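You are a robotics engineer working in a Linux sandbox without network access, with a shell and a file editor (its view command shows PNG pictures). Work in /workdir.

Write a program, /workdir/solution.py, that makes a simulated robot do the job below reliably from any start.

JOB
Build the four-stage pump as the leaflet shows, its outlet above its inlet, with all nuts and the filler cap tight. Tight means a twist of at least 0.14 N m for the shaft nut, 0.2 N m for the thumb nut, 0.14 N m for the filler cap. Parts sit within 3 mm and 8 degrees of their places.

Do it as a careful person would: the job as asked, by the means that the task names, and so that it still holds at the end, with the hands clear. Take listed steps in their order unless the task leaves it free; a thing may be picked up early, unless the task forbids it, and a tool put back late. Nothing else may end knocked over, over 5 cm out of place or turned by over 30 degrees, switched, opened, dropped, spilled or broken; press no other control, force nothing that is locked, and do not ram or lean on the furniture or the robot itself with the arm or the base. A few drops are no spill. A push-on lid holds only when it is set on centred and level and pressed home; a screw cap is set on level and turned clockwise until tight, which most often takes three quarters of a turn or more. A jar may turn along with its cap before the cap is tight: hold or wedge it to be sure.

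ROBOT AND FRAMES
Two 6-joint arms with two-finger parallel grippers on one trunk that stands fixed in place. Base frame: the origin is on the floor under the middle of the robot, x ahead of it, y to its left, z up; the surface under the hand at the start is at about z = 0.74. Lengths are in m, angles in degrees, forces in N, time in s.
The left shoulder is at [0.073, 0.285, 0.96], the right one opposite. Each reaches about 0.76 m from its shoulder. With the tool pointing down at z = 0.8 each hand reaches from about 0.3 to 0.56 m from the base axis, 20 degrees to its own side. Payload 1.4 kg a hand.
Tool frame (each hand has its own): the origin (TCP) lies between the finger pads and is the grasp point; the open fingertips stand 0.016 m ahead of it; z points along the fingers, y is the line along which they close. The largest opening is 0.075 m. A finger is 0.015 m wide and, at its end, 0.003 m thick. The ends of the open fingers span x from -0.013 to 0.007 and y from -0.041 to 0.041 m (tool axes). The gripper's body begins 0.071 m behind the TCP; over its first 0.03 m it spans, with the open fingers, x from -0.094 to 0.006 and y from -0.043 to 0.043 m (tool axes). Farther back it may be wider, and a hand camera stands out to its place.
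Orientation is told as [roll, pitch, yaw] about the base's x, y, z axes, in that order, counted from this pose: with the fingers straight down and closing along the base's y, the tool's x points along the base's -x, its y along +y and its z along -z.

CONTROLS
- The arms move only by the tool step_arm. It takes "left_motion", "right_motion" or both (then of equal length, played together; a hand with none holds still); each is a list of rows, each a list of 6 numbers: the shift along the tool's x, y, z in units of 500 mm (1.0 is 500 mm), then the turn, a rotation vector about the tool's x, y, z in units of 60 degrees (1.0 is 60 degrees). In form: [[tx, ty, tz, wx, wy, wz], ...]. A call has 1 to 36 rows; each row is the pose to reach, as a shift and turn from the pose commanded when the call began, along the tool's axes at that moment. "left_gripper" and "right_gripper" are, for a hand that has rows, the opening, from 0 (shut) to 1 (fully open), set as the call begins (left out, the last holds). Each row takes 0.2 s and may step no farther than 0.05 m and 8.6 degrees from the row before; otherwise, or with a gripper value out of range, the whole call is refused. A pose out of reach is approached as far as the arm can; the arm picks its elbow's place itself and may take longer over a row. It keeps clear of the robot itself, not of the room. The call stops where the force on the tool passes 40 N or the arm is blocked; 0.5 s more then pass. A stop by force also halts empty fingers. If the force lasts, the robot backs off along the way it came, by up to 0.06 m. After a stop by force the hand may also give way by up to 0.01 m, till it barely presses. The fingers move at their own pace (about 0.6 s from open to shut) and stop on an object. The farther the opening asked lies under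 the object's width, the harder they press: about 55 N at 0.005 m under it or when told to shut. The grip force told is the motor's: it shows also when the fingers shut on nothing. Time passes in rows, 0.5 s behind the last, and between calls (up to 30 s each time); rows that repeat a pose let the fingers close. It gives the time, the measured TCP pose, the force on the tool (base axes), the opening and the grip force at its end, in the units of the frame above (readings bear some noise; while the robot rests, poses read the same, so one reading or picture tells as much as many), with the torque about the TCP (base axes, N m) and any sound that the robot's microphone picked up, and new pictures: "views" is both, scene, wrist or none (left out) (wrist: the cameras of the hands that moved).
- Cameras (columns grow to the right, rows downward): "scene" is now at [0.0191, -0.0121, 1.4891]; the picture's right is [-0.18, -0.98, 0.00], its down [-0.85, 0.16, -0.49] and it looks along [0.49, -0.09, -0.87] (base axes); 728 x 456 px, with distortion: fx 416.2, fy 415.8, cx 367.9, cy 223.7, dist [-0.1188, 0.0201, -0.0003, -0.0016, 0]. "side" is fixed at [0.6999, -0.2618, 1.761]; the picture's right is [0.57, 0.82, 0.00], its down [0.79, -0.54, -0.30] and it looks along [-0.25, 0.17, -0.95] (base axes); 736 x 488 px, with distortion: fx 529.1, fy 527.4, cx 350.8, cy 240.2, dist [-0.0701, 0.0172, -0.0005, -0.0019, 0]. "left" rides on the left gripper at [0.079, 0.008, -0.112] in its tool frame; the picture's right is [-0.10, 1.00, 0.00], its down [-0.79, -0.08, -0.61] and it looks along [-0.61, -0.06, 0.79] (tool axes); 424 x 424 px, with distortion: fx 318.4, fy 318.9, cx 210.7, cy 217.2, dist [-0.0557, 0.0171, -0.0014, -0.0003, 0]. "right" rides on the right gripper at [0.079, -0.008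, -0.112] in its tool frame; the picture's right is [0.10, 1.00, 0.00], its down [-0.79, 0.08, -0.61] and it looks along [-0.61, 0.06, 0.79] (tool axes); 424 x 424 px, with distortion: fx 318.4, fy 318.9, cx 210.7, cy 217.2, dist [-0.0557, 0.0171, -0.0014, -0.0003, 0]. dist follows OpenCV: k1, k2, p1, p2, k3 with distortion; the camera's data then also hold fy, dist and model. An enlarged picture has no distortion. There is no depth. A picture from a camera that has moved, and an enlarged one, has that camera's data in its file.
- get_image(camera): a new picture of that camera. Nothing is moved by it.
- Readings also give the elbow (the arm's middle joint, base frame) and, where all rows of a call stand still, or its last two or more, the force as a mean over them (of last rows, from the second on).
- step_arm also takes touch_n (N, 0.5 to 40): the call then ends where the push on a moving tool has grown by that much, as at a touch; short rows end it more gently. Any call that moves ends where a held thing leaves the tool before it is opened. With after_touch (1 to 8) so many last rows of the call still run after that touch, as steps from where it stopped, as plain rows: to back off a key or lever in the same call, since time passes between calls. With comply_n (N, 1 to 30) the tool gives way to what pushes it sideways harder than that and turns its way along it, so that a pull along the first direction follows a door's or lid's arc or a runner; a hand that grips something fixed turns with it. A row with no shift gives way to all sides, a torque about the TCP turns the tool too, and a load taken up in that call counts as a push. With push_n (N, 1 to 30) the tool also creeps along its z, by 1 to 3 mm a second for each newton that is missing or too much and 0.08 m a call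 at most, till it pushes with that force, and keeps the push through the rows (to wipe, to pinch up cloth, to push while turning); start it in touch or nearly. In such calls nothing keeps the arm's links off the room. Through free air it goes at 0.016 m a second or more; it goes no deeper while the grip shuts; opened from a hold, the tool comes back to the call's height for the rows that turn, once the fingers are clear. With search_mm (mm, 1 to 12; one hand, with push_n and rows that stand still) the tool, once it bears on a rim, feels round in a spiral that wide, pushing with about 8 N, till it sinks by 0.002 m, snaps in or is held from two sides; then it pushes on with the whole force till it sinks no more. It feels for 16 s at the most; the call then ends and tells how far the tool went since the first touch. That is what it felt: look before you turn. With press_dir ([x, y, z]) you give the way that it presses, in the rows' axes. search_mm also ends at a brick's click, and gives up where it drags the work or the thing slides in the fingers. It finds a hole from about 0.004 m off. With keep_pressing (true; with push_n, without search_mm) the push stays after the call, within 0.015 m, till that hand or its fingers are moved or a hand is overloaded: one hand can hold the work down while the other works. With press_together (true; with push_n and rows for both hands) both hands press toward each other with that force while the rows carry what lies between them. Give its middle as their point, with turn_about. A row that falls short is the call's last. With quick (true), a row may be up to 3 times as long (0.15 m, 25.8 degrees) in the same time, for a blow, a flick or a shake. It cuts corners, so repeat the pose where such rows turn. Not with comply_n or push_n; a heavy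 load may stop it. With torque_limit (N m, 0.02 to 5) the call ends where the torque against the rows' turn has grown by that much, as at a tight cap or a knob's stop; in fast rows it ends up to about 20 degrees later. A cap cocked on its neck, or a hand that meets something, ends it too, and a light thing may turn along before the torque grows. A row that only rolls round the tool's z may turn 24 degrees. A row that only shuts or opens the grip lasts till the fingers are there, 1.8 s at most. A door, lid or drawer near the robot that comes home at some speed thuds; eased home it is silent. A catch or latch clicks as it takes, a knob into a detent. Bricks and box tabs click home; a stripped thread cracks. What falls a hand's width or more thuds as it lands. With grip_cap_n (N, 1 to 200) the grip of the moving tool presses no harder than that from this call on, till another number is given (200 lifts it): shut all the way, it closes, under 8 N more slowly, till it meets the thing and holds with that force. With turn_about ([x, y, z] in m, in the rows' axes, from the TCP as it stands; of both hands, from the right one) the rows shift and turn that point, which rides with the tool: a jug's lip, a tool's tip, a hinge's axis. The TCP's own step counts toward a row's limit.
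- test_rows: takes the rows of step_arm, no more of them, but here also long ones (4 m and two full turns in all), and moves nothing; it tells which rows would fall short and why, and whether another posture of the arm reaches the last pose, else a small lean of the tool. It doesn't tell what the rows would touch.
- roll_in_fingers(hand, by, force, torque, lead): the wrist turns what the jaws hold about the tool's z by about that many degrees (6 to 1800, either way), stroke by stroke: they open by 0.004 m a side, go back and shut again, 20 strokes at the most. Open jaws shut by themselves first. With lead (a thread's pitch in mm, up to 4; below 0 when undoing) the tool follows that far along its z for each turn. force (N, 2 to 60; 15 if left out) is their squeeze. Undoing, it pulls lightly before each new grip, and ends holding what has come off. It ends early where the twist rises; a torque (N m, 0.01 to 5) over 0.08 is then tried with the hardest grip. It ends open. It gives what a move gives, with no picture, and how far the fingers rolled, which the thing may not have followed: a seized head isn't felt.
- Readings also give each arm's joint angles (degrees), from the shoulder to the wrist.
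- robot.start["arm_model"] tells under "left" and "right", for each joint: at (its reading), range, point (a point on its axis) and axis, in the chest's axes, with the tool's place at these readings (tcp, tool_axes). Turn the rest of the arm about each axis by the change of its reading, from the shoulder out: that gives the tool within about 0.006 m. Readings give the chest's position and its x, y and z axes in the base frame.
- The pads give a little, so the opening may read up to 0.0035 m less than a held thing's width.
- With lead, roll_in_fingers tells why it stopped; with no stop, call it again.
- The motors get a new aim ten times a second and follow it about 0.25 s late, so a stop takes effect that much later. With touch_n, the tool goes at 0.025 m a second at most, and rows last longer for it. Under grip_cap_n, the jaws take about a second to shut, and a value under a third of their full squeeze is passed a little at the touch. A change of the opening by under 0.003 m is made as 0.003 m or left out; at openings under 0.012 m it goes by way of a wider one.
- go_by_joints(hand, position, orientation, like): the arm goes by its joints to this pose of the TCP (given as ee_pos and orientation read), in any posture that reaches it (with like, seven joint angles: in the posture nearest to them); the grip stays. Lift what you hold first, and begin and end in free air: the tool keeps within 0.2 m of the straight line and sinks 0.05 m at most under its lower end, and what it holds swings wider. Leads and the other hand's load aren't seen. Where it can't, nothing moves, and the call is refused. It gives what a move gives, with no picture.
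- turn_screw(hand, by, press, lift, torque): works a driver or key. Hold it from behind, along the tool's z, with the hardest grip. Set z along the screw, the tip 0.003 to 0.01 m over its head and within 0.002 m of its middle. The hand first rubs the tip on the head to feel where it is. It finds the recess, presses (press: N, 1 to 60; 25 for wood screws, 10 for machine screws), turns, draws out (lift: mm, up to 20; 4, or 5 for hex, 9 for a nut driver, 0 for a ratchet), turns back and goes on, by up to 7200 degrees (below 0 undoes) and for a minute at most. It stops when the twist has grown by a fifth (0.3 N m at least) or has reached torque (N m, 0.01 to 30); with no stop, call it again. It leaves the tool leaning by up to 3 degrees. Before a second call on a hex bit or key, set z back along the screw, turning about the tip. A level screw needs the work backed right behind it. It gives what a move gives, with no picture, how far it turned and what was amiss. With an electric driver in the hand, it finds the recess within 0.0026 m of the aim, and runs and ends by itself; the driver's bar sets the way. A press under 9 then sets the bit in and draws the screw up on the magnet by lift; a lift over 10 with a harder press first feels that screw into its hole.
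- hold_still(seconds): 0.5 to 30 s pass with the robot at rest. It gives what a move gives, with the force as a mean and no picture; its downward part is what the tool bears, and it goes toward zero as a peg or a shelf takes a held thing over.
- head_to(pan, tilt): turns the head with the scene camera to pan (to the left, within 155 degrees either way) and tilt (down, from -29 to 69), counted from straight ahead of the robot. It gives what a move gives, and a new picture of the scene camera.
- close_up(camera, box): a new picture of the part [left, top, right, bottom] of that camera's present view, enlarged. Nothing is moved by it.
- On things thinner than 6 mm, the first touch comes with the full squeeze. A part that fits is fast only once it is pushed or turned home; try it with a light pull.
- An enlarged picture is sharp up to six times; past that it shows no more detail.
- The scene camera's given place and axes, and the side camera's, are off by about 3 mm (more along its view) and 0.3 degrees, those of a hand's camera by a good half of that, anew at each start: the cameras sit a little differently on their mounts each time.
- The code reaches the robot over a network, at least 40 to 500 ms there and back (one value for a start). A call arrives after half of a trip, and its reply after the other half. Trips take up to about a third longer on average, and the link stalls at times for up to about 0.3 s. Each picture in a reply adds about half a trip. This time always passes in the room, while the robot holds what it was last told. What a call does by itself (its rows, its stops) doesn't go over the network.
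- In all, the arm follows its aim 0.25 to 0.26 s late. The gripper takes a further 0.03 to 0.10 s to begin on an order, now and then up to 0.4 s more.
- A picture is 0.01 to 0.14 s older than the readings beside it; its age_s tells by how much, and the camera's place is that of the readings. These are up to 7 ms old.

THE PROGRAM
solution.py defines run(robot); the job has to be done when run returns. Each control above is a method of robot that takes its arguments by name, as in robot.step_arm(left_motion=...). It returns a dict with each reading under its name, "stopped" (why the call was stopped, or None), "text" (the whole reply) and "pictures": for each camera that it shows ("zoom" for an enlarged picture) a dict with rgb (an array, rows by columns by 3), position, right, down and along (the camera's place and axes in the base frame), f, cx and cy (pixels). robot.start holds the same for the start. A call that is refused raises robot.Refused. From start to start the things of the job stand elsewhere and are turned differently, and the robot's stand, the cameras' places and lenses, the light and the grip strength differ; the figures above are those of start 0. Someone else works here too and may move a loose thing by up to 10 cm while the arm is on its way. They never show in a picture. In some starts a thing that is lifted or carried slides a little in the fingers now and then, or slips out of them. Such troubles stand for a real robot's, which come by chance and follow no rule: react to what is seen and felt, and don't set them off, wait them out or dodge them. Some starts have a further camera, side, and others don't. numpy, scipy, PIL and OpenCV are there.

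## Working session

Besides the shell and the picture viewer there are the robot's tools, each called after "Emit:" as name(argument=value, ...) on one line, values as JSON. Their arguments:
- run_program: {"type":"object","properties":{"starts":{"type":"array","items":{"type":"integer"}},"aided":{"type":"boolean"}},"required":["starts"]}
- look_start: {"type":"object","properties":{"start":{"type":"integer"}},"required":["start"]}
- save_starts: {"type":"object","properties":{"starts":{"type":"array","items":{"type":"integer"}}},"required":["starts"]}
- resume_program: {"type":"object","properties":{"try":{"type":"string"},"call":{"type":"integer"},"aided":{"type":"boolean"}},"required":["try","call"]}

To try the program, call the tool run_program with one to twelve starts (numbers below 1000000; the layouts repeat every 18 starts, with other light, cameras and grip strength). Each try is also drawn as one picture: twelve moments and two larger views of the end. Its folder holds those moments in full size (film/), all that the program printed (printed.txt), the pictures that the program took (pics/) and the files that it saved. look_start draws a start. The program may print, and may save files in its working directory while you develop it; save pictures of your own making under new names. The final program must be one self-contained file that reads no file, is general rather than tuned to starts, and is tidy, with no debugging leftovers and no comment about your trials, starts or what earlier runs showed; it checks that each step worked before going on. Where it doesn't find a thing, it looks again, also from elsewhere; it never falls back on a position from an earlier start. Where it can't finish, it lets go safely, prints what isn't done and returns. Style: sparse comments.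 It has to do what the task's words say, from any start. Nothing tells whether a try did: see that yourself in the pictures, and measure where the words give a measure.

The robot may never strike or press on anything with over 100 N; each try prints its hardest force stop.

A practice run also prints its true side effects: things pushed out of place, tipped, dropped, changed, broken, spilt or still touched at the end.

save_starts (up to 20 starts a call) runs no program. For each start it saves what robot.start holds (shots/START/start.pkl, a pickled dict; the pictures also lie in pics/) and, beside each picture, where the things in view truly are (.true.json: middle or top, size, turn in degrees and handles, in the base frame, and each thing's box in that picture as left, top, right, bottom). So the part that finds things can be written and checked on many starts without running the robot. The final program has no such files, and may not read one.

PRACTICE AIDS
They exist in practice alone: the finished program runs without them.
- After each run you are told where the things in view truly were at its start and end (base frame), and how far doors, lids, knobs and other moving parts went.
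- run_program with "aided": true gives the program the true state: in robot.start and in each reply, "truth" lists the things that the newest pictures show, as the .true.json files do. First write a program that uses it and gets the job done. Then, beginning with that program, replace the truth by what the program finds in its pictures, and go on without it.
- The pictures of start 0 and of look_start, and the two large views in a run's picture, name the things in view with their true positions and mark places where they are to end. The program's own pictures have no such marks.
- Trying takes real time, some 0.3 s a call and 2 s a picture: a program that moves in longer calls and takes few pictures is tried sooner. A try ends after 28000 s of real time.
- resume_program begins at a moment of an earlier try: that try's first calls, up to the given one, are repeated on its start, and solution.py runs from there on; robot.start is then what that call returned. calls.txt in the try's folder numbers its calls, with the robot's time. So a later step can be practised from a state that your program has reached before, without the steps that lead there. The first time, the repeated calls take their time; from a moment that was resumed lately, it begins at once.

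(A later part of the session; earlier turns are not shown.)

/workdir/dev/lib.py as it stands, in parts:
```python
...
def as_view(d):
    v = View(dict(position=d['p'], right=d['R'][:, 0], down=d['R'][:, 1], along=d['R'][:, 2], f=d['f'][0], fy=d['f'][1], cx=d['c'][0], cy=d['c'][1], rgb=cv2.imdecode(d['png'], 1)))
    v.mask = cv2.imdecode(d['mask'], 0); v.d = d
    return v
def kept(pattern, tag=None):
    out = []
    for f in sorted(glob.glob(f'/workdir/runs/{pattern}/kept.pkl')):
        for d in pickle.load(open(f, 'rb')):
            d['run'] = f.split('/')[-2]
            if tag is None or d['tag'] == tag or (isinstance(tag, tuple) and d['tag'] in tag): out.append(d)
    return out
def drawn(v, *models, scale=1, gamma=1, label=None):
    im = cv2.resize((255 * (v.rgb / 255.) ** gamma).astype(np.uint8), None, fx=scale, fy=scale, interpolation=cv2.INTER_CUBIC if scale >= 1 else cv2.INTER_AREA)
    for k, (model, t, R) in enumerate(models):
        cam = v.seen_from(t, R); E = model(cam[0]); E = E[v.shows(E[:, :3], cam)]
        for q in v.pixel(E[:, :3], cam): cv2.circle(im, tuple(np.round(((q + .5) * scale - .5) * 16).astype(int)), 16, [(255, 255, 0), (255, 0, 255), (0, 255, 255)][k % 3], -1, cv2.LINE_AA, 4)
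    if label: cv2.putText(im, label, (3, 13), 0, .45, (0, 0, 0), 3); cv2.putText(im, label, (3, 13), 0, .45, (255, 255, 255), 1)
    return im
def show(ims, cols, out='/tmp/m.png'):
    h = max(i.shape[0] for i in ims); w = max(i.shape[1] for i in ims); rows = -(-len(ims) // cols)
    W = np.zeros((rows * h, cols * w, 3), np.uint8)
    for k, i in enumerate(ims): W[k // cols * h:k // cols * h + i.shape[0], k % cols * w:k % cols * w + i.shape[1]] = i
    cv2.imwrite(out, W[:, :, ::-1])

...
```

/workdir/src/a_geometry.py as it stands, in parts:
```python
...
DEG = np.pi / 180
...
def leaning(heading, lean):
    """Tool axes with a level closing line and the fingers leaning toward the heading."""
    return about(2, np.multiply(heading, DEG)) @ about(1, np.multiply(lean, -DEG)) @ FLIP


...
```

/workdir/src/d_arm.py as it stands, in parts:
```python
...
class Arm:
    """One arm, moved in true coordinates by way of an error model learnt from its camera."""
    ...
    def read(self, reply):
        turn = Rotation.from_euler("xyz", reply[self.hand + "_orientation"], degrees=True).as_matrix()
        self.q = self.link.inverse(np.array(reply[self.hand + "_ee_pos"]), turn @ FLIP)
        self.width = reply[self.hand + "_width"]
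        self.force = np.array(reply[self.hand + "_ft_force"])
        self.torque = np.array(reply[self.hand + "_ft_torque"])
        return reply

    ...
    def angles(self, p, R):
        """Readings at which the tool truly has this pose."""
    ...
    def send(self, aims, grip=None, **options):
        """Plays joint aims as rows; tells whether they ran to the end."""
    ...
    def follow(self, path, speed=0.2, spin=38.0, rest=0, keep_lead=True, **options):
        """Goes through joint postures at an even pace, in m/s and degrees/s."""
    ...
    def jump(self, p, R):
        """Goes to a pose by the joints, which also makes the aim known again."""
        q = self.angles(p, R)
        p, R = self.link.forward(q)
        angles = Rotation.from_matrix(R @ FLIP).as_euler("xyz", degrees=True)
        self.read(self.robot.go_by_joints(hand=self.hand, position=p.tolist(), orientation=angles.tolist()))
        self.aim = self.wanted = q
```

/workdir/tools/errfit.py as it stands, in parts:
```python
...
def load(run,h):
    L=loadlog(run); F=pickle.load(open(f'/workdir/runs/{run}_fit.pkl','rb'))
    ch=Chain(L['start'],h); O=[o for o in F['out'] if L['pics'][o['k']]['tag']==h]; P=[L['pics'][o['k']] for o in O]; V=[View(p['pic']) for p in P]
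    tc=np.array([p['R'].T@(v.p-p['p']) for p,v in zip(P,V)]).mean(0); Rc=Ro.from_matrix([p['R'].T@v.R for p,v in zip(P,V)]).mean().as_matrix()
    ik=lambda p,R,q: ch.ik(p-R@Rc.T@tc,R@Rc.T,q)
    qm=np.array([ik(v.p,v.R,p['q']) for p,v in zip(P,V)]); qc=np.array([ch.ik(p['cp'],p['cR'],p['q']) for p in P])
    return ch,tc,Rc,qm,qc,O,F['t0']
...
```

```bash
cd /workdir; cat src/e_bench.py dev/harness.py dev/common.py dev/build.sh; cat dev/lib.py
```

```text
# ---------------------------------------------------------------- what stands where

def kind(radius, height, waist, tips, period=360.0):
    """A part's size, the radius where it is gripped, the fingertips' height there, and its symmetry."""
    return SimpleNamespace(radius=radius * MM, height=height * MM, waist=waist * MM, tips=tips * MM, period=period)


KINDS = {
    "seal": kind(12, 11, 12, 2), "sleeve": kind(9.5, 12, 9.5, 2.5), "collar": kind(9, 8, 9, 1.5),
    "impeller": kind(23.5, 12, 23.5, 1.5, 60), "diffuser": kind(29, 28, 29, 10), "head": kind(29, 40, 12.3, 25.5),
    "shaft nut": kind(9.7, 14, 9.7, 3, 360 / 14), "thumb nut": kind(13, 13, 13, 3, 360 / 16),
    "cap": kind(14.6, 14, 14.6, 3, 360 / 18),
}
CORNER = np.array([0.004, 0.0, 0.0155])
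GAP = 0.006


class Part:
    def __init__(self, name, t, R=EYE):
        self.name, self.t, self.R = name, np.array(t, float), R

    @property
    def size(self):
        return KINDS[self.name]

    @property
    def yaw(self):
        return bearing(self.R[:, 0])

    def outline(self, margin=0.0):
        """Points round the part, for framing a picture."""
        r = self.size.radius
        flat = [r * toward(a) for a in range(0, 360, 45)]
        if self.name == "head":
            flat += [np.array(v) * MM for v in ([-47, 0, 0], [0, 63, 0], [0, -63, 0])]
        flat = np.array(flat) + margin * unit(np.array(flat))
        return self.t + np.vstack([flat - margin / 2 * UP, flat + (self.size.height + margin / 2) * UP]) @ self.R.T

    def blocks(self):
        """Upright rounded boxes: x, y, half length, half width, yaw, rounding, top."""
        x, y, z = self.t
        if self.name != "head":
            return [[x, y, 0, 0, 0, self.size.radius, z + self.size.height]]
        port = self.t - 0.03 * self.R[:, 0]
        top = z + HEAD.top * MM
        return [[x, y, 0, 0, 0, 0.029, top], [x, y, 0, 0.05, self.yaw, 0.012, top], [x, y, 0, 0, 0, 0.0123, z + 0.04],
                [port[0], port[1], 0.016, 0.011, self.yaw, 0, top]]


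def grasp_pose(name, t, heading, lean):
    """The tool's pose with its fingertips beside a part that stands at t."""
    R = leaning(heading, lean)
    return t + KINDS[name].tips * UP - 0.001 * toward(heading) - R @ CORNER, R


def gaps(points, radii, blocks):
    """Least distance from each ball to the blocks."""
    x, y, long, wide, yaw, rounding, top = np.asarray(blocks, np.float32).T
    points = points.astype(np.float32)
    dx, dy, above = points[..., :1] - x, points[..., 1:2] - y, points[..., 2:] - top
    c, s = np.cos(yaw * np.float32(DEG)), np.sin(yaw * np.float32(DEG))
    beside = np.hypot((np.abs(dx * c + dy * s) - long).clip(min=0), (np.abs(dy * c - dx * s) - wide).clip(min=0)) - rounding
    outside = np.hypot(beside.clip(min=0), above.clip(min=0))
    return (outside + np.maximum(beside, above).clip(max=0)).min(-1) - radii


class Bench:
    """The pump, the loose parts and the tray."""

    def __init__(self, t, R):
        self.t, self.R = t, R
        self.level = t[2]
        self.loose, self.built, self.tray = [], [], []

    def at(self, y, z):
        return self.t + self.R @ [0, y, z]

    def blocks(self, without=None):
        d, yaw = PUMP, bearing(self.R[:, 0])
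        pump = [[0, 0, d.fixture_x, d.fixture_y, 0, 22], [0, 0, 0, 0, d.body_r, d.ring_top], [-30, 0, 20, 13, 0, 48],
                [0, 0, 0, 0, d.hex_r, d.shaft_top]] + [[0, s * d.rod_y, 0, 0, 4, d.rod_top] for s in (-1, 1)]
        blocks = [[*(self.t + self.R @ [x, y, 0])[:2], long, wide, yaw, r, self.level + top]
                  for x, y, long, wide, r, top in np.array(pump) * MM]
        return blocks + [b for part in self.loose + self.built if part is not without for b in part.blocks()]

    def clearance(self, p, R, width, without=None, load=None):
        """Least gap round the hand; the fingers may come close to the table and the tray."""
        balls = hand_balls(round(width / MM))
        if load is not None:
            balls = np.vstack([balls, load])
        points = p[..., None, :] + balls[:, :3] @ np.swapaxes(R, -1, -2)
        low, high = points.reshape(-1, 3).min(0) - 0.07, points.reshape(-1, 3).max(0) + 0.07
        blocks = [b for b in self.blocks(without) if b[6] > low[2] and (np.array(b[:2]) > low[:2] - 0.08).all()
                  and (np.array(b[:2]) < high[:2] + 0.08).all()]
        floor = self.tray + [[0, 0, 9, 9, 0, 0, self.level]]
        least = gaps(points[..., FINGER_BALLS:, :], balls[FINGER_BALLS:, 3], floor).min(-1)
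        return np.minimum(least, gaps(points, balls[:, 3], blocks).min(-1)) if blocks else least

    def strain(self, arm, p, R, width, without=None, load=None, least=0.003):
        """Cost of poses from their nearness to joint limits and to things; infinite where they can't be had."""
        margin = arm.margin(p, R)
        cost = np.full(margin.shape, np.inf)
        ok = margin > 1.0
        if ok.any():
            gap = self.clearance(np.broadcast_to(p, ok.shape + (3,))[ok], R[ok], width, without, load)
            cost[ok] = np.where(gap > least, 3 * np.exp(-margin[ok] / 3) + 6 * np.exp(-np.abs(gap) / 0.005), np.inf)
        return cost


# ===== dev harness =====
import pickle, time, sys, traceback
np.set_printoptions(precision=4, suppress=True, linewidth=200)
KEPT = []
def keep(tag, view, **k):
    d = dict(tag=tag, png=cv2.imencode('.png', view.rgb)[1], p=view.p, R=view.R, f=view.f, c=view.c, call=CALLS[0], mask=cv2.imencode('.png', view.mask)[1]); d.update(k); KEPT.append(d)
CALLS = [0]
class Proxy:
    def __init__(s, robot): s._r = robot; s.start = robot.start; s.Refused = robot.Refused; s.truth = robot.start.get('truth')
    def __getattr__(s, name):
        f = getattr(s._r, name)
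        def call(**k):
            CALLS[0] += 1
            r = f(**k)
            if r.get('truth'): s.truth = r['truth']
            return r
        return call
def run(robot):
    t0 = time.time()
    try: main(Proxy(robot))
    except Exception: traceback.print_exc(file=sys.stdout)
    pickle.dump(KEPT, open('kept.pkl', 'wb'))
    print('calls', CALLS[0], 'real %.0f' % (time.time() - t0), 'cpu %.0f' % time.process_time())

def box_points(t, half):
    return t + np.array([[x, y, z] for x in (-1, 1) for y in (-1, 1) for z in (-1, 1)]) * half
def setup(robot):
    arms = {h: Arm(robot, h) for h in ('left', 'right')}
    for a in arms.values(): a.jump(np.array([0.22, 0.47 * a.side, 0.98]), leaning(30 * a.side, 20))
    scene = View(robot.head_to(pan=0, tilt=56)['pictures']['scene'])
    hsv=cv2.cvtColor(scene.rgb,cv2.COLOR_RGB2HSV)
    m=((hsv[...,0]>65)&(hsv[...,0]<95)&(hsv[...,1]>90)&(hsv[...,2]>30)).astype(np.uint8)
    m=cv2.morphologyEx(m,cv2.MORPH_CLOSE,np.ones((5,5)))
    n,l,st,ce=cv2.connectedComponentsWithStats(m)
    b=scene.on_level(ce[1+np.argmax(st[1:,4])],0.762)+[0.008,0.002,0]; b[2]=0.74
    v = View(robot.close_up(camera='scene', box=scene.box_round(box_points(b + 0.07 * UP, [.07, .09, .1])))['pictures']['zoom'])
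    f = search_model(v, base_edges, b, EYE, slack([7, 7, .1], [0.02, 0.02, 2])); print('pump', f.t, rotvec(f.R) / DEG, f.score)
    keep('scene pump', v, t=f.t, Rt=f.R)
    return arms, scene, f.t, f.R
def calibrate(a, t, R):
    out = bearing(t - a.link.base)
    for k, (off, lean, dist, roll) in enumerate([(0, 25, .30, 0), (-25, 40, .26, 0), (25, 20, .26, 0), (30, 45, .26, 12), (-25, 15, .28, -12), (0, 35, .22, 0)]):
        Rt = leaning(out + off, lean) @ about(2, roll * DEG); Rc = Rt @ a.mount[1]
        for d in dist + np.arange(0, .15, .02):
            p = t + 0.04 * UP - Rc @ unit(np.array([0, -.3, 1])) * d - Rt @ a.mount[0]
            if a.margin(p, Rt) > 3 and np.hypot(*(p - t)[:2]) > .09: break
        else: print('skip', k); continue
        if k == 0: a.follow([a.angles(p + [-.03, 0, .08], Rt), a.angles(p, Rt)], rest=1, keep_lead=False)
        else: a.follow([a.angles(p, Rt)], rest=1, keep_lead=False)
        v = a.look(box_points(t + 0.09 * UP, [.09, .1, .11]))
        B = a.uncertainty(t); f = search_model(v, base_edges, t, R, B)
        res = a.learn(v, f, t, R) if f.score > .4 else None
        print(a.hand, k, p, 'score %.2f' % f.score, (f.t - t) * 1e3, rotvec(f.R @ R.T) / DEG, res)
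        keep('calib', v, t=f.t, Rt=f.R, hand=a.hand, tool=a.pose(), q=a.q)
    print(a.errors[:10] / DEG, a.errors[10:13] * 1e3)
def true_parts(robot, t):
    off = t - [np.round((t[0] - .495) / .05) * .05 + .495, np.round(t[1] / .05) * .05, t[2]]
    P = [(x['name'], np.array(x['centre'][:2] + [x['foot_top_z'][0]]) + off, x['size'], x['yaw']) for x in robot.start['truth']]
    c = [p[1] for p in P if p[0] == 'rod collar']; s = [p[1] for p in P if p[0] == 'shaft seal'][0]; n = [p[1] for p in P if p[0] == 'shaft nut'][0]
    d = (n - s) / 4
    P += [('thumb nut', c[0] + 2 * d, [.026, .026, .014], 0), ('thumb nut', c[0] + 3 * d, [.026, .026, .014], 0), ('cap', c[0] + 4 * d, [.029, .029, .014], 0)]
    return P
def park(a):
    p, R = a.pose()
    a.follow([a.angles(np.array([0.3, 0.35 * a.side, 1.0]), leaning(0, 20)), a.angles(np.array([0.22, 0.47 * a.side, 0.98]), leaning(30 * a.side, 20))])
#!/bin/sh
cd /workdir; cat src/*.py dev/harness.py "$@" > solution.py; python3 -c "import ast;ast.parse(open('solution.py').read())"
import glob, pickle, sys, time
for f in sorted(glob.glob('/workdir/src/*.py')): exec(compile(open(f).read(), f, 'exec'))
np.set_printoptions(precision=4, suppress=True, linewidth=200)
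def as_view(d):
    v = View(dict(position=d['p'], right=d['R'][:, 0], down=d['R'][:, 1], along=d['R'][:, 2], f=d['f'][0], fy=d['f'][1], cx=d['c'][0], cy=d['c'][1], rgb=cv2.imdecode(d['png'], 1)))
    v.mask = cv2.imdecode(d['mask'], 0); v.d = d
    return v
def kept(pattern, tag=None):
    out = []
    for f in sorted(glob.glob(f'/workdir/runs/{pattern}/kept.pkl')):
        for d in pickle.load(open(f, 'rb')):
            d['run'] = f.split('/')[-2]
            if tag is None or d['tag'] == tag or (isinstance(tag, tuple) and d['tag'] in tag): out.append(d)
    return out
def drawn(v, *models, scale=1, gamma=1, label=None):
    im = cv2.resize((255 * (v.rgb / 255.) ** gamma).astype(np.uint8), None, fx=scale, fy=scale, interpolation=cv2.INTER_CUBIC if scale >= 1 else cv2.INTER_AREA)
    for k, (model, t, R) in enumerate(models):
        cam = v.seen_from(t, R); E = model(cam[0]); E = E[v.shows(E[:, :3], cam)]
        for q in v.pixel(E[:, :3], cam): cv2.circle(im, tuple(np.round(((q + .5) * scale - .5) * 16).astype(int)), 16, [(255, 255, 0), (255, 0, 255), (0, 255, 255)][k % 3], -1, cv2.LINE_AA, 4)
    if label: cv2.putText(im, label, (3, 13), 0, .45, (0, 0, 0), 3); cv2.putText(im, label, (3, 13), 0, .45, (255, 255, 255), 1)
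    return im
def show(ims, cols, out='/tmp/m.png'):
    h = max(i.shape[0] for i in ims); w = max(i.shape[1] for i in ims); rows = -(-len(ims) // cols)
    W = np.zeros((rows * h, cols * w, 3), np.uint8)
    for k, i in enumerate(ims): W[k // cols * h:k // cols * h + i.shape[0], k % cols * w:k % cols * w + i.shape[1]] = i
    cv2.imwrite(out, W[:, :, ::-1])

# ---- bundle fit of dimensions
_unhidden = unhidden
class Replay:
    mode = None; keep = None
def unhidden(E, eye, *a, **k):
    if Replay.mode == 'play': return E[Replay.keep]
    tagged = _unhidden(np.c_[E, np.arange(len(E))], eye, *a, **k)
    Replay.keep = tagged[:, -1].astype(int)
    return tagged[:, :-1]
def bundle(items, get, put, sigma, spans=(6, 5, 4, 3, 3, 3), shared=True):
    """items: dicts v, model, t, R, B (twist prior about t0,R0), group"""
    x0 = get().copy(); x = x0.copy(); n = len(x)
    for it in items: it.setdefault('t0', it['t']); it.setdefault('R0', it['R'])
    for span in spans:
        H = np.diag(1 / sigma ** 2); g = (x0 - x) / sigma ** 2; back = []; allr = []
        for it in items:
            v = it['v']; cam = v.seen_from(it['t'], it['R']); Replay.mode = None; put(x)
            E = it['model'](cam[0]); ok = v.shows(E[:, :3], cam); E = E[ok]
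            u, nr, tg = edge_pixels(v, E, cam); off, st = find_steps(v, E, u, nr, tg, span + 1)
            j = np.argmax(st / (st.max(1, keepdims=True) + 1e-6) / (1 + (off / span * 2) ** 2), 1); i = np.arange(len(j)); r = off[i, j]
            w = st[i, j] / (st[i, j] + .02) / (1 + (r / (span / 3)) ** 2) ** 2 / 1.0
            Replay.mode = 'play'; J = np.zeros((len(E), n))
            for k in range(n):
                y = x.copy(); y[k] += sigma[k] * 1e-3; put(y); E2 = it['model'](cam[0])
                if len(E2) == len(ok): J[:, k] = ((v.pixel(E2[ok, :3], cam) - u) * nr).sum(1) / (sigma[k] * 1e-3)
            Replay.mode = None
            A = np.einsum('ni,nij->nj', nr, pixel_motion(v, E[:, :3], it['t'], it['R']))
            P = np.linalg.inv(it['B'] @ it['B'].T); e = np.r_[it['t0'] - it['t'], rotvec(it['R0'] @ it['R'].T)]
            Haa = np.linalg.inv((A * w[:, None]).T @ A + P); Hax = (A * w[:, None]).T @ J; ga = A.T @ (w * r) + P @ e
            H += (J * w[:, None]).T @ J - Hax.T @ Haa @ Hax; g += J.T @ (w * r) - Hax.T @ Haa @ ga; back.append((Haa, Hax, ga)); allr.append(r); it['r'] = r
        dx = np.linalg.solve(H, g); x = x + dx
        for it, (Haa, Hax, ga) in zip(items, back): it['t'], it['R'] = twisted(it['t'], it['R'], Haa @ (ga - Hax @ dx))
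        r = np.abs(np.concatenate(allr)); print('  span', span, 'median %.2f' % np.median(r), 'within 1px %.2f' % (r < 1).mean())
    put(x); return x, np.sqrt(np.diag(np.linalg.inv(H)))
def ns_access(ns, fixed=(), sig={}, default=1.5):
    keys = list(vars(ns))
    def put(x):
        for k, v in zip(keys, x): setattr(ns, k, float(v))
    return (lambda: np.array([getattr(ns, k) for k in keys], float)), put, np.array([1e-3 if k in fixed else sig.get(k, default) for k in keys]), keys
def turned_access(kind):
    rims, walls, knurl = TURNED[kind]; slots = [(r, k) for r in rims for k in (0, 1)] + [(w, 0) for w in walls] + ([(knurl, 1)] if knurl else [])
    def put(x):
        for (o, k), v in zip(slots, x): o[k] = round(float(v), 6)
    sig = np.full(len(slots), .4)
    if knurl: sig[-1] = .01
    return (lambda: np.array([o[k] for o, k in slots], float)), put, sig
KIND = {'shaft seal': 'seal', 'shaft sleeve': 'sleeve', 'rod collar': 'collar', 'outlet head': 'head'}
def multi_yaw(v, model, t, B, yaws):
    return max((fit_model(v, model, t, about(2, y * DEG), B, count=2) for y in yaws), key=lambda f: f.score)
import json
PUMPS={0:(0.495,-0.05),1:(.495,0),11:(.495,0),6:(.495,.05),15:(.495,.05),2:(.495,.05),13:(.495,.05),4:(.495,.1),10:(.495,.1),12:(.495,.1),3:(.495,.1),5:(.495,.15),16:(.495,.15),7:(.395,.15),14:(.545,0),9:(.545,.05),8:(.595,.05),17:(.595,.1)}
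def layout(i):
    s=pickle.load(open(f'/workdir/shots/{i}/start.pkl','rb')); th=json.load(open(f'/workdir/shots/{i}/pics/000_scene.true.json'))['things']
    b=Bench(np.r_[PUMPS[i],.74],EYE)
    for x in th: b.loose.append(Part(KIND.get(x['name'],x['name']),x['centre'][:2]+[x['foot_top_z'][0]],about(2,(x['yaw']+90*(x['name']=='outlet head'))*DEG)))
    g=lambda n:[p.t for p in b.loose if p.name==n]; d=(g('shaft nut')[0]-g('seal')[0])/4; c=g('collar')[0]
    b.loose+=[Part('thumb nut',c+2*d),Part('thumb nut',c+3*d),Part('cap',c+4*d)]
    m=(c+g('shaft nut')[0])/2; b.tray=[[m[0],m[1],.14,.06,bearing(d),0,.752]]
    return s,b
```

View /workdir/start0/pics/000_scene.png

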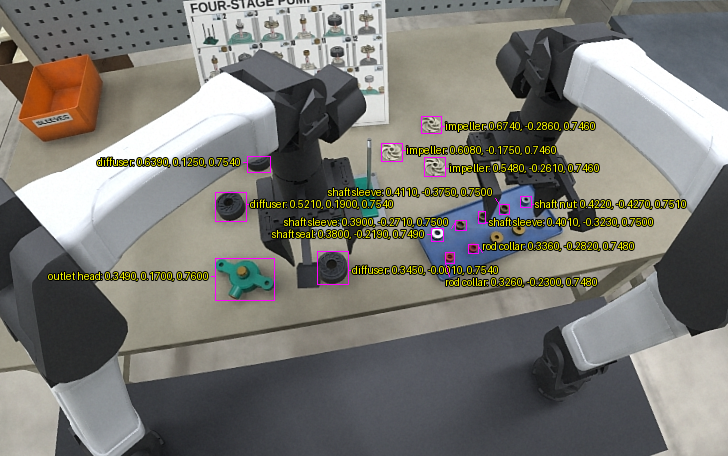

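```bash
cd /workdir; ls runs runs/010_start0 runs/010_start0/pics | head -80; cat runs/010_start0/calls.txt | head -30; cat /tmp/main.py 2>/dev/null | head -60
```

```text
runs:
002_start6
003_start6
004_start0
004_start10
004_start11
004_start12
004_start14
004_start15
004_start17
004_start4
004_start5
004_start7
004_start8
004_start9
005_start1
005_start17
005_start6
006_start17
006_start17_fit.pkl
006_start6
006_start6_fit.pkl
007_start6
008_start6
009_start6
010_start0
010_start11
010_start14
010_start4
010_start5

runs/010_start0:
calls.txt
film
film.png
kept.pkl
pics
printed.txt
solution.py

runs/010_start0/pics:
000_left.json
000_left.png
000_right.json
000_right.png
000_scene.json
000_scene.png
000_side.json
000_side.png
003_scene.json
003_scene.png
004_zoom.json
004_zoom.png
006_zoom.json
006_zoom.png
009_zoom.json
009_zoom.png
011_zoom.json
011_zoom.png
013_zoom.json
013_zoom.png
016_zoom.json
016_zoom.png
018_zoom.json
018_zoom.png
022_zoom.json
022_zoom.png
025_zoom.json
025_zoom.png
027_zoom.json
027_zoom.png
029_zoom.json
029_zoom.png
032_zoom.json
032_zoom.png
034_zoom.json
034_zoom.png
038_zoom.json
038_zoom.png
039_zoom.json
1 1.9 s go_by_joints
2 3.3 s go_by_joints
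3 4.5 s head_to
4 4.6 s close_up
5 9.0 s step_arm
6 9.0 s close_up
7 11.0 s step_arm
8 11.0 s close_up
9 13.6 s step_arm
10 13.7 s close_up
11 15.4 s step_arm
12 15.5 s close_up
13 17.8 s step_arm
14 17.9 s close_up
15 19.6 s step_arm
16 19.7 s close_up
17 23.2 s step_arm
18 26.8 s step_arm
19 26.9 s close_up
20 28.6 s step_arm
21 28.7 s close_up
22 31.3 s step_arm
23 31.3 s close_up
24 33.1 s step_arm
25 33.3 s close_up
26 35.6 s step_arm
27 35.7 s close_up
28 37.4 s step_arm
29 37.5 s close_up
30 40.6 s step_arm
def main(robot):
    arms, scene, t, R = setup(robot)
    for a in arms.values(): calibrate(a, t, R); park(a)
    P = true_parts(robot, t)
    for a in arms.values():
        done = set()
        for name, c, size, yaw in sorted(P, key=lambda p: np.linalg.norm(p[1] - a.link.base)):
            if name in done or (c[1] - t[1]) * a.side < 0.13 or np.linalg.norm((c - a.link.base)[:2]) > .58: continue
            done.add(name); out = bearing(c - a.link.base)
            for k, (off, lean, up, back) in enumerate([(0, 35, .03, 0.03), (-20, 10, .02, 0), (20, 30, .0, 0), (15, 45, .0, .01), (0, 35, .06, 0)]):
                Rt = leaning(out + off, lean); p = c + UP * (size[2] + .017 + up) - toward(out + off) * back
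                if a.margin(p, Rt) < 1: continue
                a.follow([a.angles(p, Rt)], rest=1, keep_lead=False)
                if k == 4: continue
                v = a.look(box_points(c + UP * size[2] / 2, [size[0] / 2 + .003, size[0] / 2 + .003, size[2] / 2 + .003]))
                keep(name, v, t=c, hand=a.hand, tool=a.pose(), yaw=yaw)
                if k == 0:
                    p, Rt = a.pose()
                    keep('fingers', a.look(p + box_points(np.array([-.005, 0, -.0]), [.005, .047, .016]) @ Rt.T), hand=a.hand, tool=a.pose(), width=a.width)
        park(a)
        out = bearing(t - a.link.base)
        a.grip(0.03)
        for off, lean, z, dy in ((0, 35, .183, 0), (-out / 2, 40, .183, 0), (0, 30, .223, 0.05 * a.side), (-out / 3, 45, .223, -0.05 * a.side)):
            Rt = leaning(out + off, lean); p = t + [0, dy, z]
            if a.margin(p, Rt) < 1 or a.margin(p + .03 * UP, Rt) < 0: continue
            a.follow([a.angles(p + .03 * UP - .03 * toward(out), Rt)], keep_lead=False); a.straight(p, rest=1)
            v = a.look(box_points(t + 0.11 * UP, [.03, .07, .09])); keep('near', v, t=t, Rt=R, hand=a.hand, tool=a.pose())
            v = a.look(box_points(p - .03 * UP, [.015, .015, .02])); keep('tip', v, t=t, Rt=R, hand=a.hand, tool=a.pose())
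            a.straight(p + .03 * UP - .03 * toward(out))
        a.grip(0.075)
        park(a)
```

```bash
cd /workdir; cat > /tmp/v.py <<'E'
exec(open('/workdir/dev/lib.py').read())
K=kept('010_start0')
print([(d['tag'],d.get('hand')) for d in K][:100])
ims=[]
for tag in ('calib','near','tip','fingers','seal','impeller','diffuser','outlet head','shaft seal','thumb nut','cap'):
    ds=[d for d in K if d['tag']==tag]
    if ds: ims.append(drawn(as_view(ds[0]),scale=.55,label=tag)[::-1,::-1].copy())
print(ims[0].shape)
show(ims,5)
E
python3 /tmp/v.py
```

```text
[('scene pump', None), ('calib', 'left'), ('calib', 'left'), ('calib', 'left'), ('calib', 'left'), ('calib', 'left'), ('calib', 'left'), ('calib', 'right'), ('calib', 'right'), ('calib', 'right'), ('calib', 'right'), ('calib', 'right'), ('calib', 'right'), ('outlet head', 'left'), ('fingers', 'left'), ('outlet head', 'left'), ('outlet head', 'left'), ('outlet head', 'left'), ('diffuser', 'left'), ('fingers', 'left'), ('diffuser', 'left'), ('diffuser', 'left'), ('diffuser', 'left'), ('near', 'left'), ('tip', 'left'), ('near', 'left'), ('tip', 'left'), ('near', 'left'), ('tip', 'left'), ('near', 'left'), ('tip', 'left'), ('rod collar', 'right'), ('fingers', 'right'), ('rod collar', 'right'), ('rod collar', 'right'), ('rod collar', 'right'), ('thumb nut', 'right'), ('fingers', 'right'), ('thumb nut', 'right'), ('thumb nut', 'right'), ('thumb nut', 'right'), ('shaft seal', 'right'), ('fingers', 'right'), ('shaft seal', 'right'), ('shaft seal', 'right'), ('shaft seal', 'right'), ('shaft sleeve', 'right'), ('fingers', 'right'), ('shaft sleeve', 'right'), ('shaft sleeve', 'right'), ('shaft sleeve', 'right'), ('cap', 'right'), ('fingers', 'right'), ('cap', 'right'), ('cap', 'right'), ('cap', 'right'), ('shaft nut', 'right'),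 ('fingers', 'right'), ('shaft nut', 'right'), ('shaft nut', 'right'), ('shaft nut', 'right'), ('impeller', 'right'), ('fingers', 'right'), ('impeller', 'right'), ('impeller', 'right'), ('impeller', 'right'), ('near', 'right'), ('tip', 'right'), ('near', 'right'), ('tip', 'right'), ('near', 'right'), ('tip', 'right'), ('near', 'right'), ('tip', 'right')]
(233, 233, 3)
```

View /tmp/m.png

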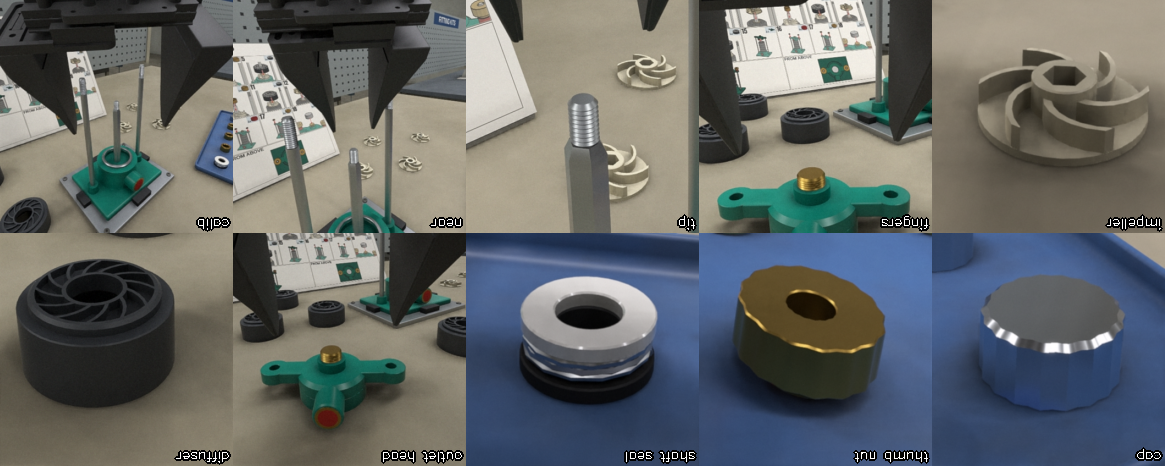

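View /workdir/runs/010_start0/pics/003_scene.png

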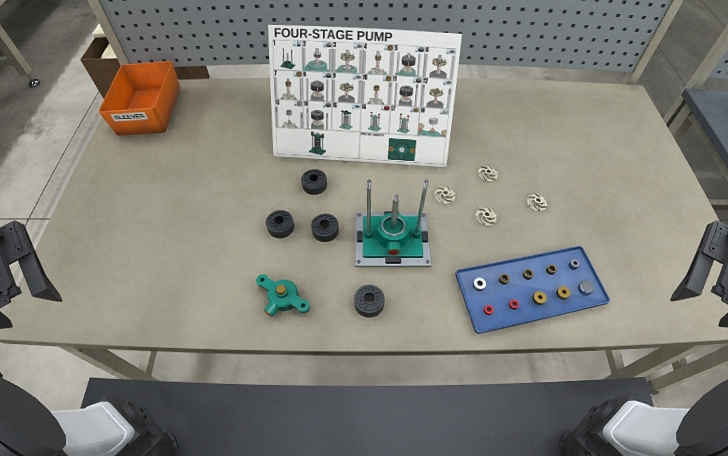

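```bash
cd /workdir; cat > /tmp/main.py <<'E'
def main(robot):
    arms = {h: Arm(robot, h) for h in ('left', 'right')}
    for a in arms.values(): a.jump(np.array([0.22, 0.47 * a.side, 0.98]), leaning(30 * a.side, 20))
    rng = np.random.default_rng(1); L = []
    for a in arms.values():
        print(a.link.limits / DEG)
        for p, R in ((np.array([.5, .36 * a.side, .93]), leaning(20 * a.side, 40)), (np.array([.33, .3 * a.side, .85]), leaning(0, 30))):
            q0 = a.angles(p, R); a.follow([q0], keep_lead=False); L.append((a.hand, a.aim, a.q, a.force, a.torque, 'big'))
            for k in range(24):
                d = rng.normal(size=6) * DEG * (1.2 if k % 3 == 0 else .4)
                q = q0 + d if k % 3 == 0 else a.aim + d
                a.follow([q], speed=.03, keep_lead=False); L.append((a.hand, a.aim, a.q, a.force, a.torque, 'move'))
                if k % 6 == 1:
                    a.send(np.array([a.aim] * 3)); L.append((a.hand, a.aim, a.q, a.force, a.torque, 'rest'))
        print(a.reply['text'])
    pickle.dump(L, open('log.pkl', 'wb'))
E
dev/build.sh dev/common.py /tmp/main.py
```

```text
(no output)
```

Emit:
run_program(starts=[0,4])

```text
start 0: the program ran to its end; ended at 124 s after 118 calls; force stops 0; side effects: none; picture: runs/011_start0/film.png
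truly, at the start (base frame, m): shaft seal middle [0.38, -0.219, 0.749], turned -79.0 degrees; impeller middle [0.674, -0.286, 0.746], turned -144.0 degrees; shaft sleeve middle [0.39, -0.271, 0.75], turned -79.0 degrees; diffuser middle [0.345, -0.001, 0.754], turned -63.0 degrees; impeller middle [0.548, -0.261, 0.746], turned 38.0 degrees; shaft sleeve middle [0.401, -0.323, 0.75], turned -79.0 degrees; diffuser middle [0.521, 0.19, 0.754], turned 155.0 degrees; impeller middle [0.608, -0.175, 0.746], turned 96.0 degrees; shaft sleeve middle [0.411, -0.375, 0.75], turned -79.0 degrees; diffuser middle [0.513, 0.092, 0.754], turned -82.0 degrees; impeller middle [0.589, -0.388, 0.746], turned 178.0 degrees; diffuser middle [0.639, 0.125, 0.754], turned 162.0 degrees; outlet head middle [0.349, 0.17, 0.76], turned -122.0 degrees; rod collar middle [0.326, -0.23, 0.748], turned -79.0 degrees; rod collar middle [0.336, -0.282, 0.748], turned -79.0 degrees; shaft nut middle [0.422, -0.427, 0.751], turned -79.0 degrees
truly, at the end (base frame, m): shaft seal middle [0.38, -0.219, 0.749], turned -79.0 degrees; impeller middle [0.674, -0.286, 0.746], turned -144.0 degrees; shaft sleeve middle [0.39, -0.271, 0.75], turned -79.0 degrees; diffuser middle [0.345, -0.001, 0.754], turned -63.0 degrees; impeller middle [0.548, -0.261, 0.746], turned 38.0 degrees; shaft sleeve middle [0.401, -0.323, 0.75], turned -79.0 degrees; diffuser middle [0.521, 0.19, 0.754], turned 155.0 degrees; impeller middle [0.608, -0.175, 0.746], turned 96.0 degrees; shaft sleeve middle [0.411, -0.375, 0.75], turned -79.0 degrees; diffuser middle [0.513, 0.092, 0.754], turned -82.0 degrees; impeller middle [0.589, -0.388, 0.746], turned 178.0 degrees; diffuser middle [0.639, 0.125, 0.754], turned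 162.0 degrees; outlet head middle [0.349, 0.17, 0.76], turned -122.0 degrees; rod collar middle [0.326, -0.23, 0.748], turned -79.0 degrees; rod collar middle [0.336, -0.282, 0.748], turned -79.0 degrees; shaft nut middle [0.422, -0.427, 0.751], turned -79.0 degrees
[[-173.  148.]
 [ -88.  118.]
 [ -88.   85.]
 [-178.   -2.]
 [ -88.   88.]
 [-118.  118.]]
clock: 63.3
left_ee_pos: [0.3368, 0.2971, 0.8608]
left_orientation: [0.0, -29.5, -1.9]
left_ft_force: [-0.9, 0.9, -1.3]
left_ft_torque: [-0.03, 0.03, 0.0]
left_width: 0.075
left_gripper_force: 0.1
left_joint angles: [0.4, -8.7, 0.0, 143.3, 15.9, 89.3, -1.3]
left_elbow: [0.0399, 0.3001, 1.2212]
right_ee_pos: [0.2203, -0.47, 0.9794]
right_orientation: [0.0, -19.8, -30.1]
right_ft_force: [0.2, -0.6, 0.2]
right_ft_torque: [0.0, 0.01, 0.02]
right_width: 0.075
right_gripper_force: 0.0
right_joint angles: [-47.8, -16.9, 0.0, 118.8, 59.1, 84.1, -16.7]
right_elbow: [0.022, -0.2581, 1.213]
left joints allow a turn about the tool's z of: [120.0, -120.0]
chest position: [-0.0, -0.0002, 0.9602]
chest axes: [[1.0, 0.0, 0.0], [0.0, 1.0, 0.0], [0.0, 0.0, 1.0]]
head pan, tilt: [-10.5, 60.4]
[[-148.  173.]
 [ -88.  118.]
 [ -88.   85.]
 [-178.   -2.]
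 [ -88.   88.]
 [-118.  118.]]
clock: 124.2
left_ee_pos: [0.3378, 0.2967, 0.8615]
left_orientation: [0.1, -29.6, -2.0]
left_ft_force: [0.0, -0.2, -0.4]
left_ft_torque: [-0.01, -0.03, 0.04]
left_width: 0.075
left_gripper_force: 0.1
left_joint angles: [0.5, -8.6, 0.0, 143.1, 15.9, 89.3, -1.3]
left_elbow: [0.041, 0.3, 1.2211]
right_ee_pos: [0.3253, -0.2963, 0.8456]
right_orientation: [1.4, -27.8, -0.2]
right_ft_force: [-0.8, -0.5, 0.5]
right_ft_torque: [0.0, -0.05, -0.01]
right_width: 0.075
right_gripper_force: 0.0
right_joint angles: [0.0, -7.8, 0.0, 146.1, 13.9, 88.7, 0.2]
right_elbow: [0.0441, -0.2999, 1.222]
right joints allow a turn about the tool's z of: [120.0, -120.0]
chest position: [-0.0, -0.0002, 0.9602]
chest axes: [[1.0, 0.0, 0.0], [0.0, 1.0, 0.0], [0.0, 0.0, 1.0]]
head pan, tilt: [-10.5, 60.4]
calls 118 real 38 cpu 1

start 4: the program ran to its end; ended at 136 s after 118 calls; force stops 0; side effects: none; picture: runs/011_start4/film.png
truly, at the start (base frame, m): shaft seal middle [0.478, -0.044, 0.749], turned -88.0 degrees; impeller middle [0.335, 0.171, 0.746], turned 124.0 degrees; shaft sleeve middle [0.479, -0.097, 0.75], turned -88.0 degrees; diffuser middle [0.548, 0.411, 0.754], turned 89.0 degrees; impeller middle [0.287, -0.248, 0.746], turned -170.0 degrees; shaft sleeve middle [0.481, -0.15, 0.75], turned -88.0 degrees; diffuser middle [0.318, 0.332, 0.754], turned 67.0 degrees; impeller middle [0.6, 0.188, 0.746], turned 98.0 degrees; shaft sleeve middle [0.482, -0.203, 0.75], turned -88.0 degrees; diffuser middle [0.345, 0.052, 0.754], turned -33.0 degrees; impeller middle [0.617, 0.044, 0.746], turned 179.0 degrees; diffuser middle [0.672, 0.359, 0.754], turned -111.0 degrees; outlet head middle [0.45, 0.286, 0.76], turned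 -23.0 degrees; rod collar middle [0.423, -0.046, 0.748], turned -88.0 degrees; rod collar middle [0.424, -0.099, 0.748], turned -88.0 degrees; shaft nut middle [0.484, -0.256, 0.751], turned -88.0 degrees
truly, at the end (base frame, m): shaft seal middle [0.478, -0.044, 0.749], turned -88.0 degrees; impeller middle [0.335, 0.171, 0.746], turned 124.0 degrees; shaft sleeve middle [0.479, -0.097, 0.75], turned -88.0 degrees; diffuser middle [0.548, 0.411, 0.754], turned 89.0 degrees; impeller middle [0.287, -0.248, 0.746], turned -170.0 degrees; shaft sleeve middle [0.481, -0.15, 0.75], turned -88.0 degrees; diffuser middle [0.318, 0.332, 0.754], turned 67.0 degrees; impeller middle [0.6, 0.188, 0.746], turned 98.0 degrees; shaft sleeve middle [0.482, -0.203, 0.75], turned -88.0 degrees; diffuser middle [0.345, 0.052, 0.754], turned -33.0 degrees; impeller middle [0.617, 0.044, 0.746], turned 179.0 degrees; diffuser middle [0.672, 0.359, 0.754], turned -111.0 degrees; outlet head middle [0.45, 0.286, 0.76], turned -23.0 degrees; rod collar middle [0.423, -0.046, 0.748], turned -88.0 degrees; rod collar middle [0.424, -0.099, 0.748], turned -88.0 degrees; shaft nut middle [0.484, -0.256, 0.751], turned -88.0 degrees
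[[-173.  148.]
 [ -88.  118.]
 [ -88.   85.]
 [-178.   -2.]
 [ -88.   88.]
 [-118.  118.]]
clock: 69.2
left_ee_pos: [0.3373, 0.2968, 0.8626]
left_orientation: [0.2, -29.4, -2.0]
left_ft_force: [1.7, 0.8, 1.0]
left_ft_torque: [-0.11, 0.05, 0.02]
left_width: 0.0751
left_gripper_force: 0.0
left_joint angles: [0.6, -8.7, 0.0, 142.8, 16.6, 89.5, -1.3]
left_elbow: [0.0399, 0.3, 1.221]
right_ee_pos: [0.2197, -0.4699, 0.9794]
right_orientation: [-0.3, -19.8, -29.9]
right_ft_force: [1.0, -0.2, -1.1]
right_ft_torque: [-0.03, 0.04, -0.03]
right_width: 0.0751
right_gripper_force: 0.0
right_joint angles: [-47.7, -17.0, 0.0, 118.9, 59.1, 84.3, -16.8]
right_elbow: [0.021, -0.2581, 1.212]
left joints allow a turn about the tool's z of: [120.0, -120.0]
chest position: [0.0001, 0.0, 0.96]
chest axes: [[1.0, 0.0, 0.0], [0.0, 1.0, 0.0], [0.0, 0.0, 1.0]]
head pan, tilt: [4.8, 61.2]
[[-148.  173.]
 [ -88.  118.]
 [ -88.   85.]
 [-178.   -2.]
 [ -88.   88.]
 [-118.  118.]]
clock: 136.0
left_ee_pos: [0.3381, 0.2967, 0.8631]
left_orientation: [0.2, -29.4, -2.0]
left_ft_force: [-1.2, 0.5, 0.4]
left_ft_torque: [-0.03, 0.01, 0.0]
left_width: 0.0751
left_gripper_force: 0.1
left_joint angles: [0.6, -8.7, 0.0, 142.6, 16.6, 89.5, -1.3]
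left_elbow: [0.0399, 0.3, 1.221]
right_ee_pos: [0.3251, -0.2969, 0.8471]
right_orientation: [1.3, -27.8, -0.1]
right_ft_force: [-1.0, -0.4, 0.6]
right_ft_torque: [-0.02, -0.04, 0.02]
right_width: 0.0751
right_gripper_force: 0.0
right_joint angles: [-0.1, -8.1, 0.0, 145.9, 14.4, 88.7, 0.0]
right_elbow: [0.043, -0.3001, 1.2211]
right joints allow a turn about the tool's z of: [120.0, -120.0]
chest position: [0.0001, 0.0, 0.96]
chest axes: [[1.0, 0.0, 0.0], [0.0, 1.0, 0.0], [0.0, 0.0, 1.0]]
head pan, tilt: [4.8, 61.2]
calls 118 real 41 cpu 0
```

```bash
cd /workdir; cat > /tmp/f.py <<'E'
exec(open('/workdir/dev/lib.py').read())
np.set_printoptions(precision=2)
from scipy.optimize import least_squares
for run in ('011_start0','011_start4'):
  L=pickle.load(open(f'runs/{run}/log.pkl','rb'))
  segs=[]
  for l in L:
    if l[5]=='big': segs.append([])
    segs[-1].append(l)
  for s in segs:
    A=np.array([l[1] for l in s])/DEG; Q=np.array([l[2] for l in s])/DEG
    out=[]
    for j in range(6):
        def res(x):
            return np.clip(Q[:-1,j],A[1:,j]-x[0]-x[1],A[1:,j]-x[0]+x[1])-Q[1:,j]
        r=least_squares(res,[np.mean(A[:,j]-Q[:,j]),.2],loss='soft_l1',f_scale=.05); out.append([*r.x,np.std(r.fun)])
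    out=np.array(out); print(run,s[0][0],'g',out[:,0],'d',out[:,1],'rms',out[:,2])
s=segs[0]
for a,b in zip(s[:-1],s[1:]): print(b[5],(b[1]-a[1])/DEG,(b[2]-a[2])/DEG,(b[1]-b[2])/DEG, b[3])
E
python3 /tmp/f.py
```

```text
011_start0 left g [ 0.02 -0.01  0.05 -0.05 -0.06  0.06] d [0.1  0.25 0.22 0.06 0.29 0.27] rms [0.1  0.12 0.19 0.24 0.18 0.12]
011_start0 left g [ 0.07  0.01 -0.18  0.02 -0.05  0.04] d [0.23 0.17 0.31 0.16 0.3  0.13] rms [0.16 0.23 0.18 0.21 0.17 0.2 ]
011_start0 right g [-0.09 -0.1  -0.03  0.04  0.1   0.02] d [0.1  0.4  0.22 0.3  0.26 0.18] rms [0.13 0.09 0.19 0.24 0.18 0.09]
011_start0 right g [-0.1  -0.1  -0.04  0.23 -0.    0.03] d [0.14 0.18 0.2  0.22 0.22 0.27] rms [0.12 0.14 0.1  0.26 0.17 0.16]
011_start4 left g [-0.03 -0.06 -0.1   0.01  0.13  0.01] d [0.12 0.35 0.25 0.2  0.22 0.25] rms [0.1  0.1  0.14 0.22 0.16 0.12]
011_start4 left g [-0.07 -0.07 -0.08  0.04 -0.    0.01] d [0.16 0.26 0.13 0.15 0.2  0.23] rms [0.12 0.13 0.16 0.18 0.12 0.12]
011_start4 right g [-0.03 -0.06 -0.1  -0.    0.08  0.06] d [0.11 0.34 0.22 0.21 0.36 0.13] rms [0.11 0.06 0.16 0.19 0.16 0.09]
011_start4 right g [ 0.05 -0.01 -0.07  0.06 -0.08 -0.08] d [0.05 0.15 0.14 0.13 0.24 0.25] rms [0.17 0.14 0.1  0.15 0.18 0.16]
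move [ 0.41  0.99  0.4  -1.56  1.09  0.54] [-0.    1.01 -0.15 -1.18  0.97  0.41] [ 0.27  0.2   0.32 -0.63  0.47  0.2 ] [3.3 0.7 1.5]
move [-0.21  0.23  0.15  0.12  0.01  0.22] [ 0.2   0.2   0.34 -0.31  0.08  0.19] [-0.15  0.24  0.13 -0.2   0.39  0.23] [-6.  -0.7 -1. ]
rest [0. 0. 0. 0. 0. 0.] [-0.1  -0.05  0.09 -0.14  0.02 -0.02] [-0.05  0.28  0.05 -0.06  0.37  0.25] [-1.1 -0.4 -0.3]
move [-0.29 -0.07 -0.19  0.24  0.02 -0.12] [-0.13  0.07 -0.14  0.19  0.06  0.12] [-0.21  0.15 -0.01 -0.01  0.33  0.01] [-1.6  0.4 -0.3]
move [-0.84 -1.46 -0.34  0.88  0.44  0.57] [-0.91 -0.77 -0.39  1.16  0.46  0.54] [-0.15 -0.54  0.05 -0.3   0.3   0.04] [-0.3  0.3 -1.4]
move [-1.08 -0.76 -0.07 -0.17  0.09  0.09] [-1.17 -0.76 -0.04 -0.25  0.44  0.17] [-0.06 -0.54  0.01 -0.22 -0.05 -0.04] [ 0.3  0.2 -0.8]
move [ 0.85 -0.44 -0.15  0.82  0.26  0.27] [ 0.45 -0.79 -0.03  0.32  0.07  0.09] [ 0.33 -0.2  -0.1   0.28  0.13  0.14] [-4.9  0.2 -2.1]
move [ 0.56 -0.47  0.41 -0.19 -3.37 -2.38] [ 0.85 -0.52  0.1   0.2  -3.14 -2.09] [ 0.04 -0.14  0.21 -0.11 -0.09 -0.15] [ 1.7 -1.3 -2.9]
move [-0.03 -0.38 -0.04  0.04  0.01 -0.2 ] [ 0.01 -0.11  0.02  0.09 -0.   -0.  ] [ 0.   -0.41  0.15 -0.16 -0.08 -0.35] [5.3 0.3 1. ]
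rest [0. 0. 0. 0. 0. 0.] [-0.02  0.07 -0.06  0.08 -0.07 -0.05] [ 0.02 -0.48  0.21 -0.25 -0.   -0.3 ] [ 2.1 -0.4 -0.4]
move [ 0.24  0.36  0.13 -0.33  0.29 -0.2 ] [ 0.1  -0.03  0.38 -0.51  0.24 -0.25] [ 0.16 -0.09 -0.04 -0.06  0.05 -0.25] [ 2.3 -1.   0.5]
move [ 1.46  0.71  0.81  0.13 -0.33  0.85] [ 1.35  0.23  0.84 -0.11 -0.32  0.34] [ 0.27  0.39 -0.08  0.19  0.04  0.25] [4.9 1.3 1.4]
move [ 0.02  0.11 -0.39 -0.44  0.08 -0.19] [ 0.24  0.14 -0.15 -0.53 -0.13 -0.11] [ 0.06  0.35 -0.32  0.27  0.24  0.18] [ 0.5 -0.1  1.4]
move [ 0.09  0.3  -0.66  0.1   0.49 -0.12] [ 0.11  0.39 -0.64  0.13  0.49  0.05] [ 0.04  0.27 -0.34  0.24  0.25  0.01] [-3.  -0.9 -0.8]
move [-2.14  1.78  0.26  1.44  0.51 -1.1 ] [-2.06  1.78 -0.15  1.6   0.84 -0.87] [-0.04  0.26  0.07  0.08 -0.08 -0.21] [-3.   0.9 -2.3]
move [-0.04 -0.18  0.31  0.08 -0.65 -0.48] [ 0.02 -0.09  0.2  -0.01 -0.54 -0.4 ] [-0.1   0.17  0.18  0.17 -0.19 -0.29] [ 3.1  1.  -1.6]
rest [0. 0. 0. 0. 0. 0.] [-0.03  0.    0.09 -0.07  0.11  0.02] [-0.08  0.17  0.09  0.24 -0.3  -0.32] [0.6 0.  0.3]
move [ 0.35  0.27 -0.26 -0.    0.18  0.19] [ 0.25  0.25 -0.13  0.17 -0.04 -0.08] [ 0.03  0.18 -0.03  0.07 -0.09 -0.05] [-3.1 -1.3 -0.8]
move [ 1.71 -0.69 -0.47 -1.46  2.16 -0.63] [ 1.72 -0.26 -0.34 -1.51  1.64 -0.5 ] [ 0.02 -0.24 -0.17  0.11  0.42 -0.18] [ 2.   0.2 -0.3]
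move [-0.06  0.01 -0.57  0.13 -0.26  0.34] [-0.02 -0.05 -0.7   0.37  0.17  0.2 ] [-0.01 -0.18 -0.04 -0.13 -0.   -0.03] [6.  0.7 0.8]
move [-0.05  0.27  0.49  0.15 -0.35 -0.61] [-0.03  0.06  0.48 -0.32 -0.41 -0.41] [-0.03  0.03 -0.04  0.34  0.05 -0.23] [ 3.5  0.1 -1.5]
move [ 1.16 -0.72 -0.63  0.2  -0.89  3.98] [ 0.97 -0.15 -0.27  0.28 -0.57  3.45] [ 0.15 -0.54 -0.4   0.26 -0.26  0.31] [-0.8 -0.2 -1.1]
move [ 0.01  0.01 -0.29  0.19 -0.41  0.27] [ 0.21 -0.12 -0.16 -0.01 -0.84  0.1 ] [-0.05 -0.42 -0.53  0.46  0.16  0.48] [-0.5  0.5 -1.6]
rest [0. 0. 0. 0. 0. 0.] [ 0.   -0.01 -0.02  0.02  0.    0.  ] [-0.05 -0.42 -0.52  0.44  0.16  0.48] [ 0.1  0.1 -0.8]
move [ 0.61 -0.61 -0.99  0.25  1.02 -0.4 ] [ 0.48 -0.61 -1.11  0.44  0.79  0.01] [ 0.08 -0.41 -0.39  0.24  0.39  0.07] [ 0.1 -0.8 -1.7]
move [-4.23  1.44  1.09 -1.21 -0.79 -0.25] [-4.06  0.66  0.46 -0.52 -0.12  0.  ] [-0.09  0.37  0.25 -0.45 -0.28 -0.18] [-0.4 -0.1  1.3]
move [-0.16  0.11 -0.07 -0.34 -0.13 -0.38] [ 0.09  0.14  0.02 -0.46 -0.5  -0.57] [-0.34  0.35  0.15 -0.33  0.09  0.01] [-2.3  0.2  1. ]
move [ 0.   -0.45 -0.44  0.58 -0.02 -0.02] [-0.12 -0.08 -0.02  0.14  0.17  0.09] [-0.22 -0.02 -0.26  0.12 -0.1  -0.1 ] [ 2.3  0.7 -1.5]
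```

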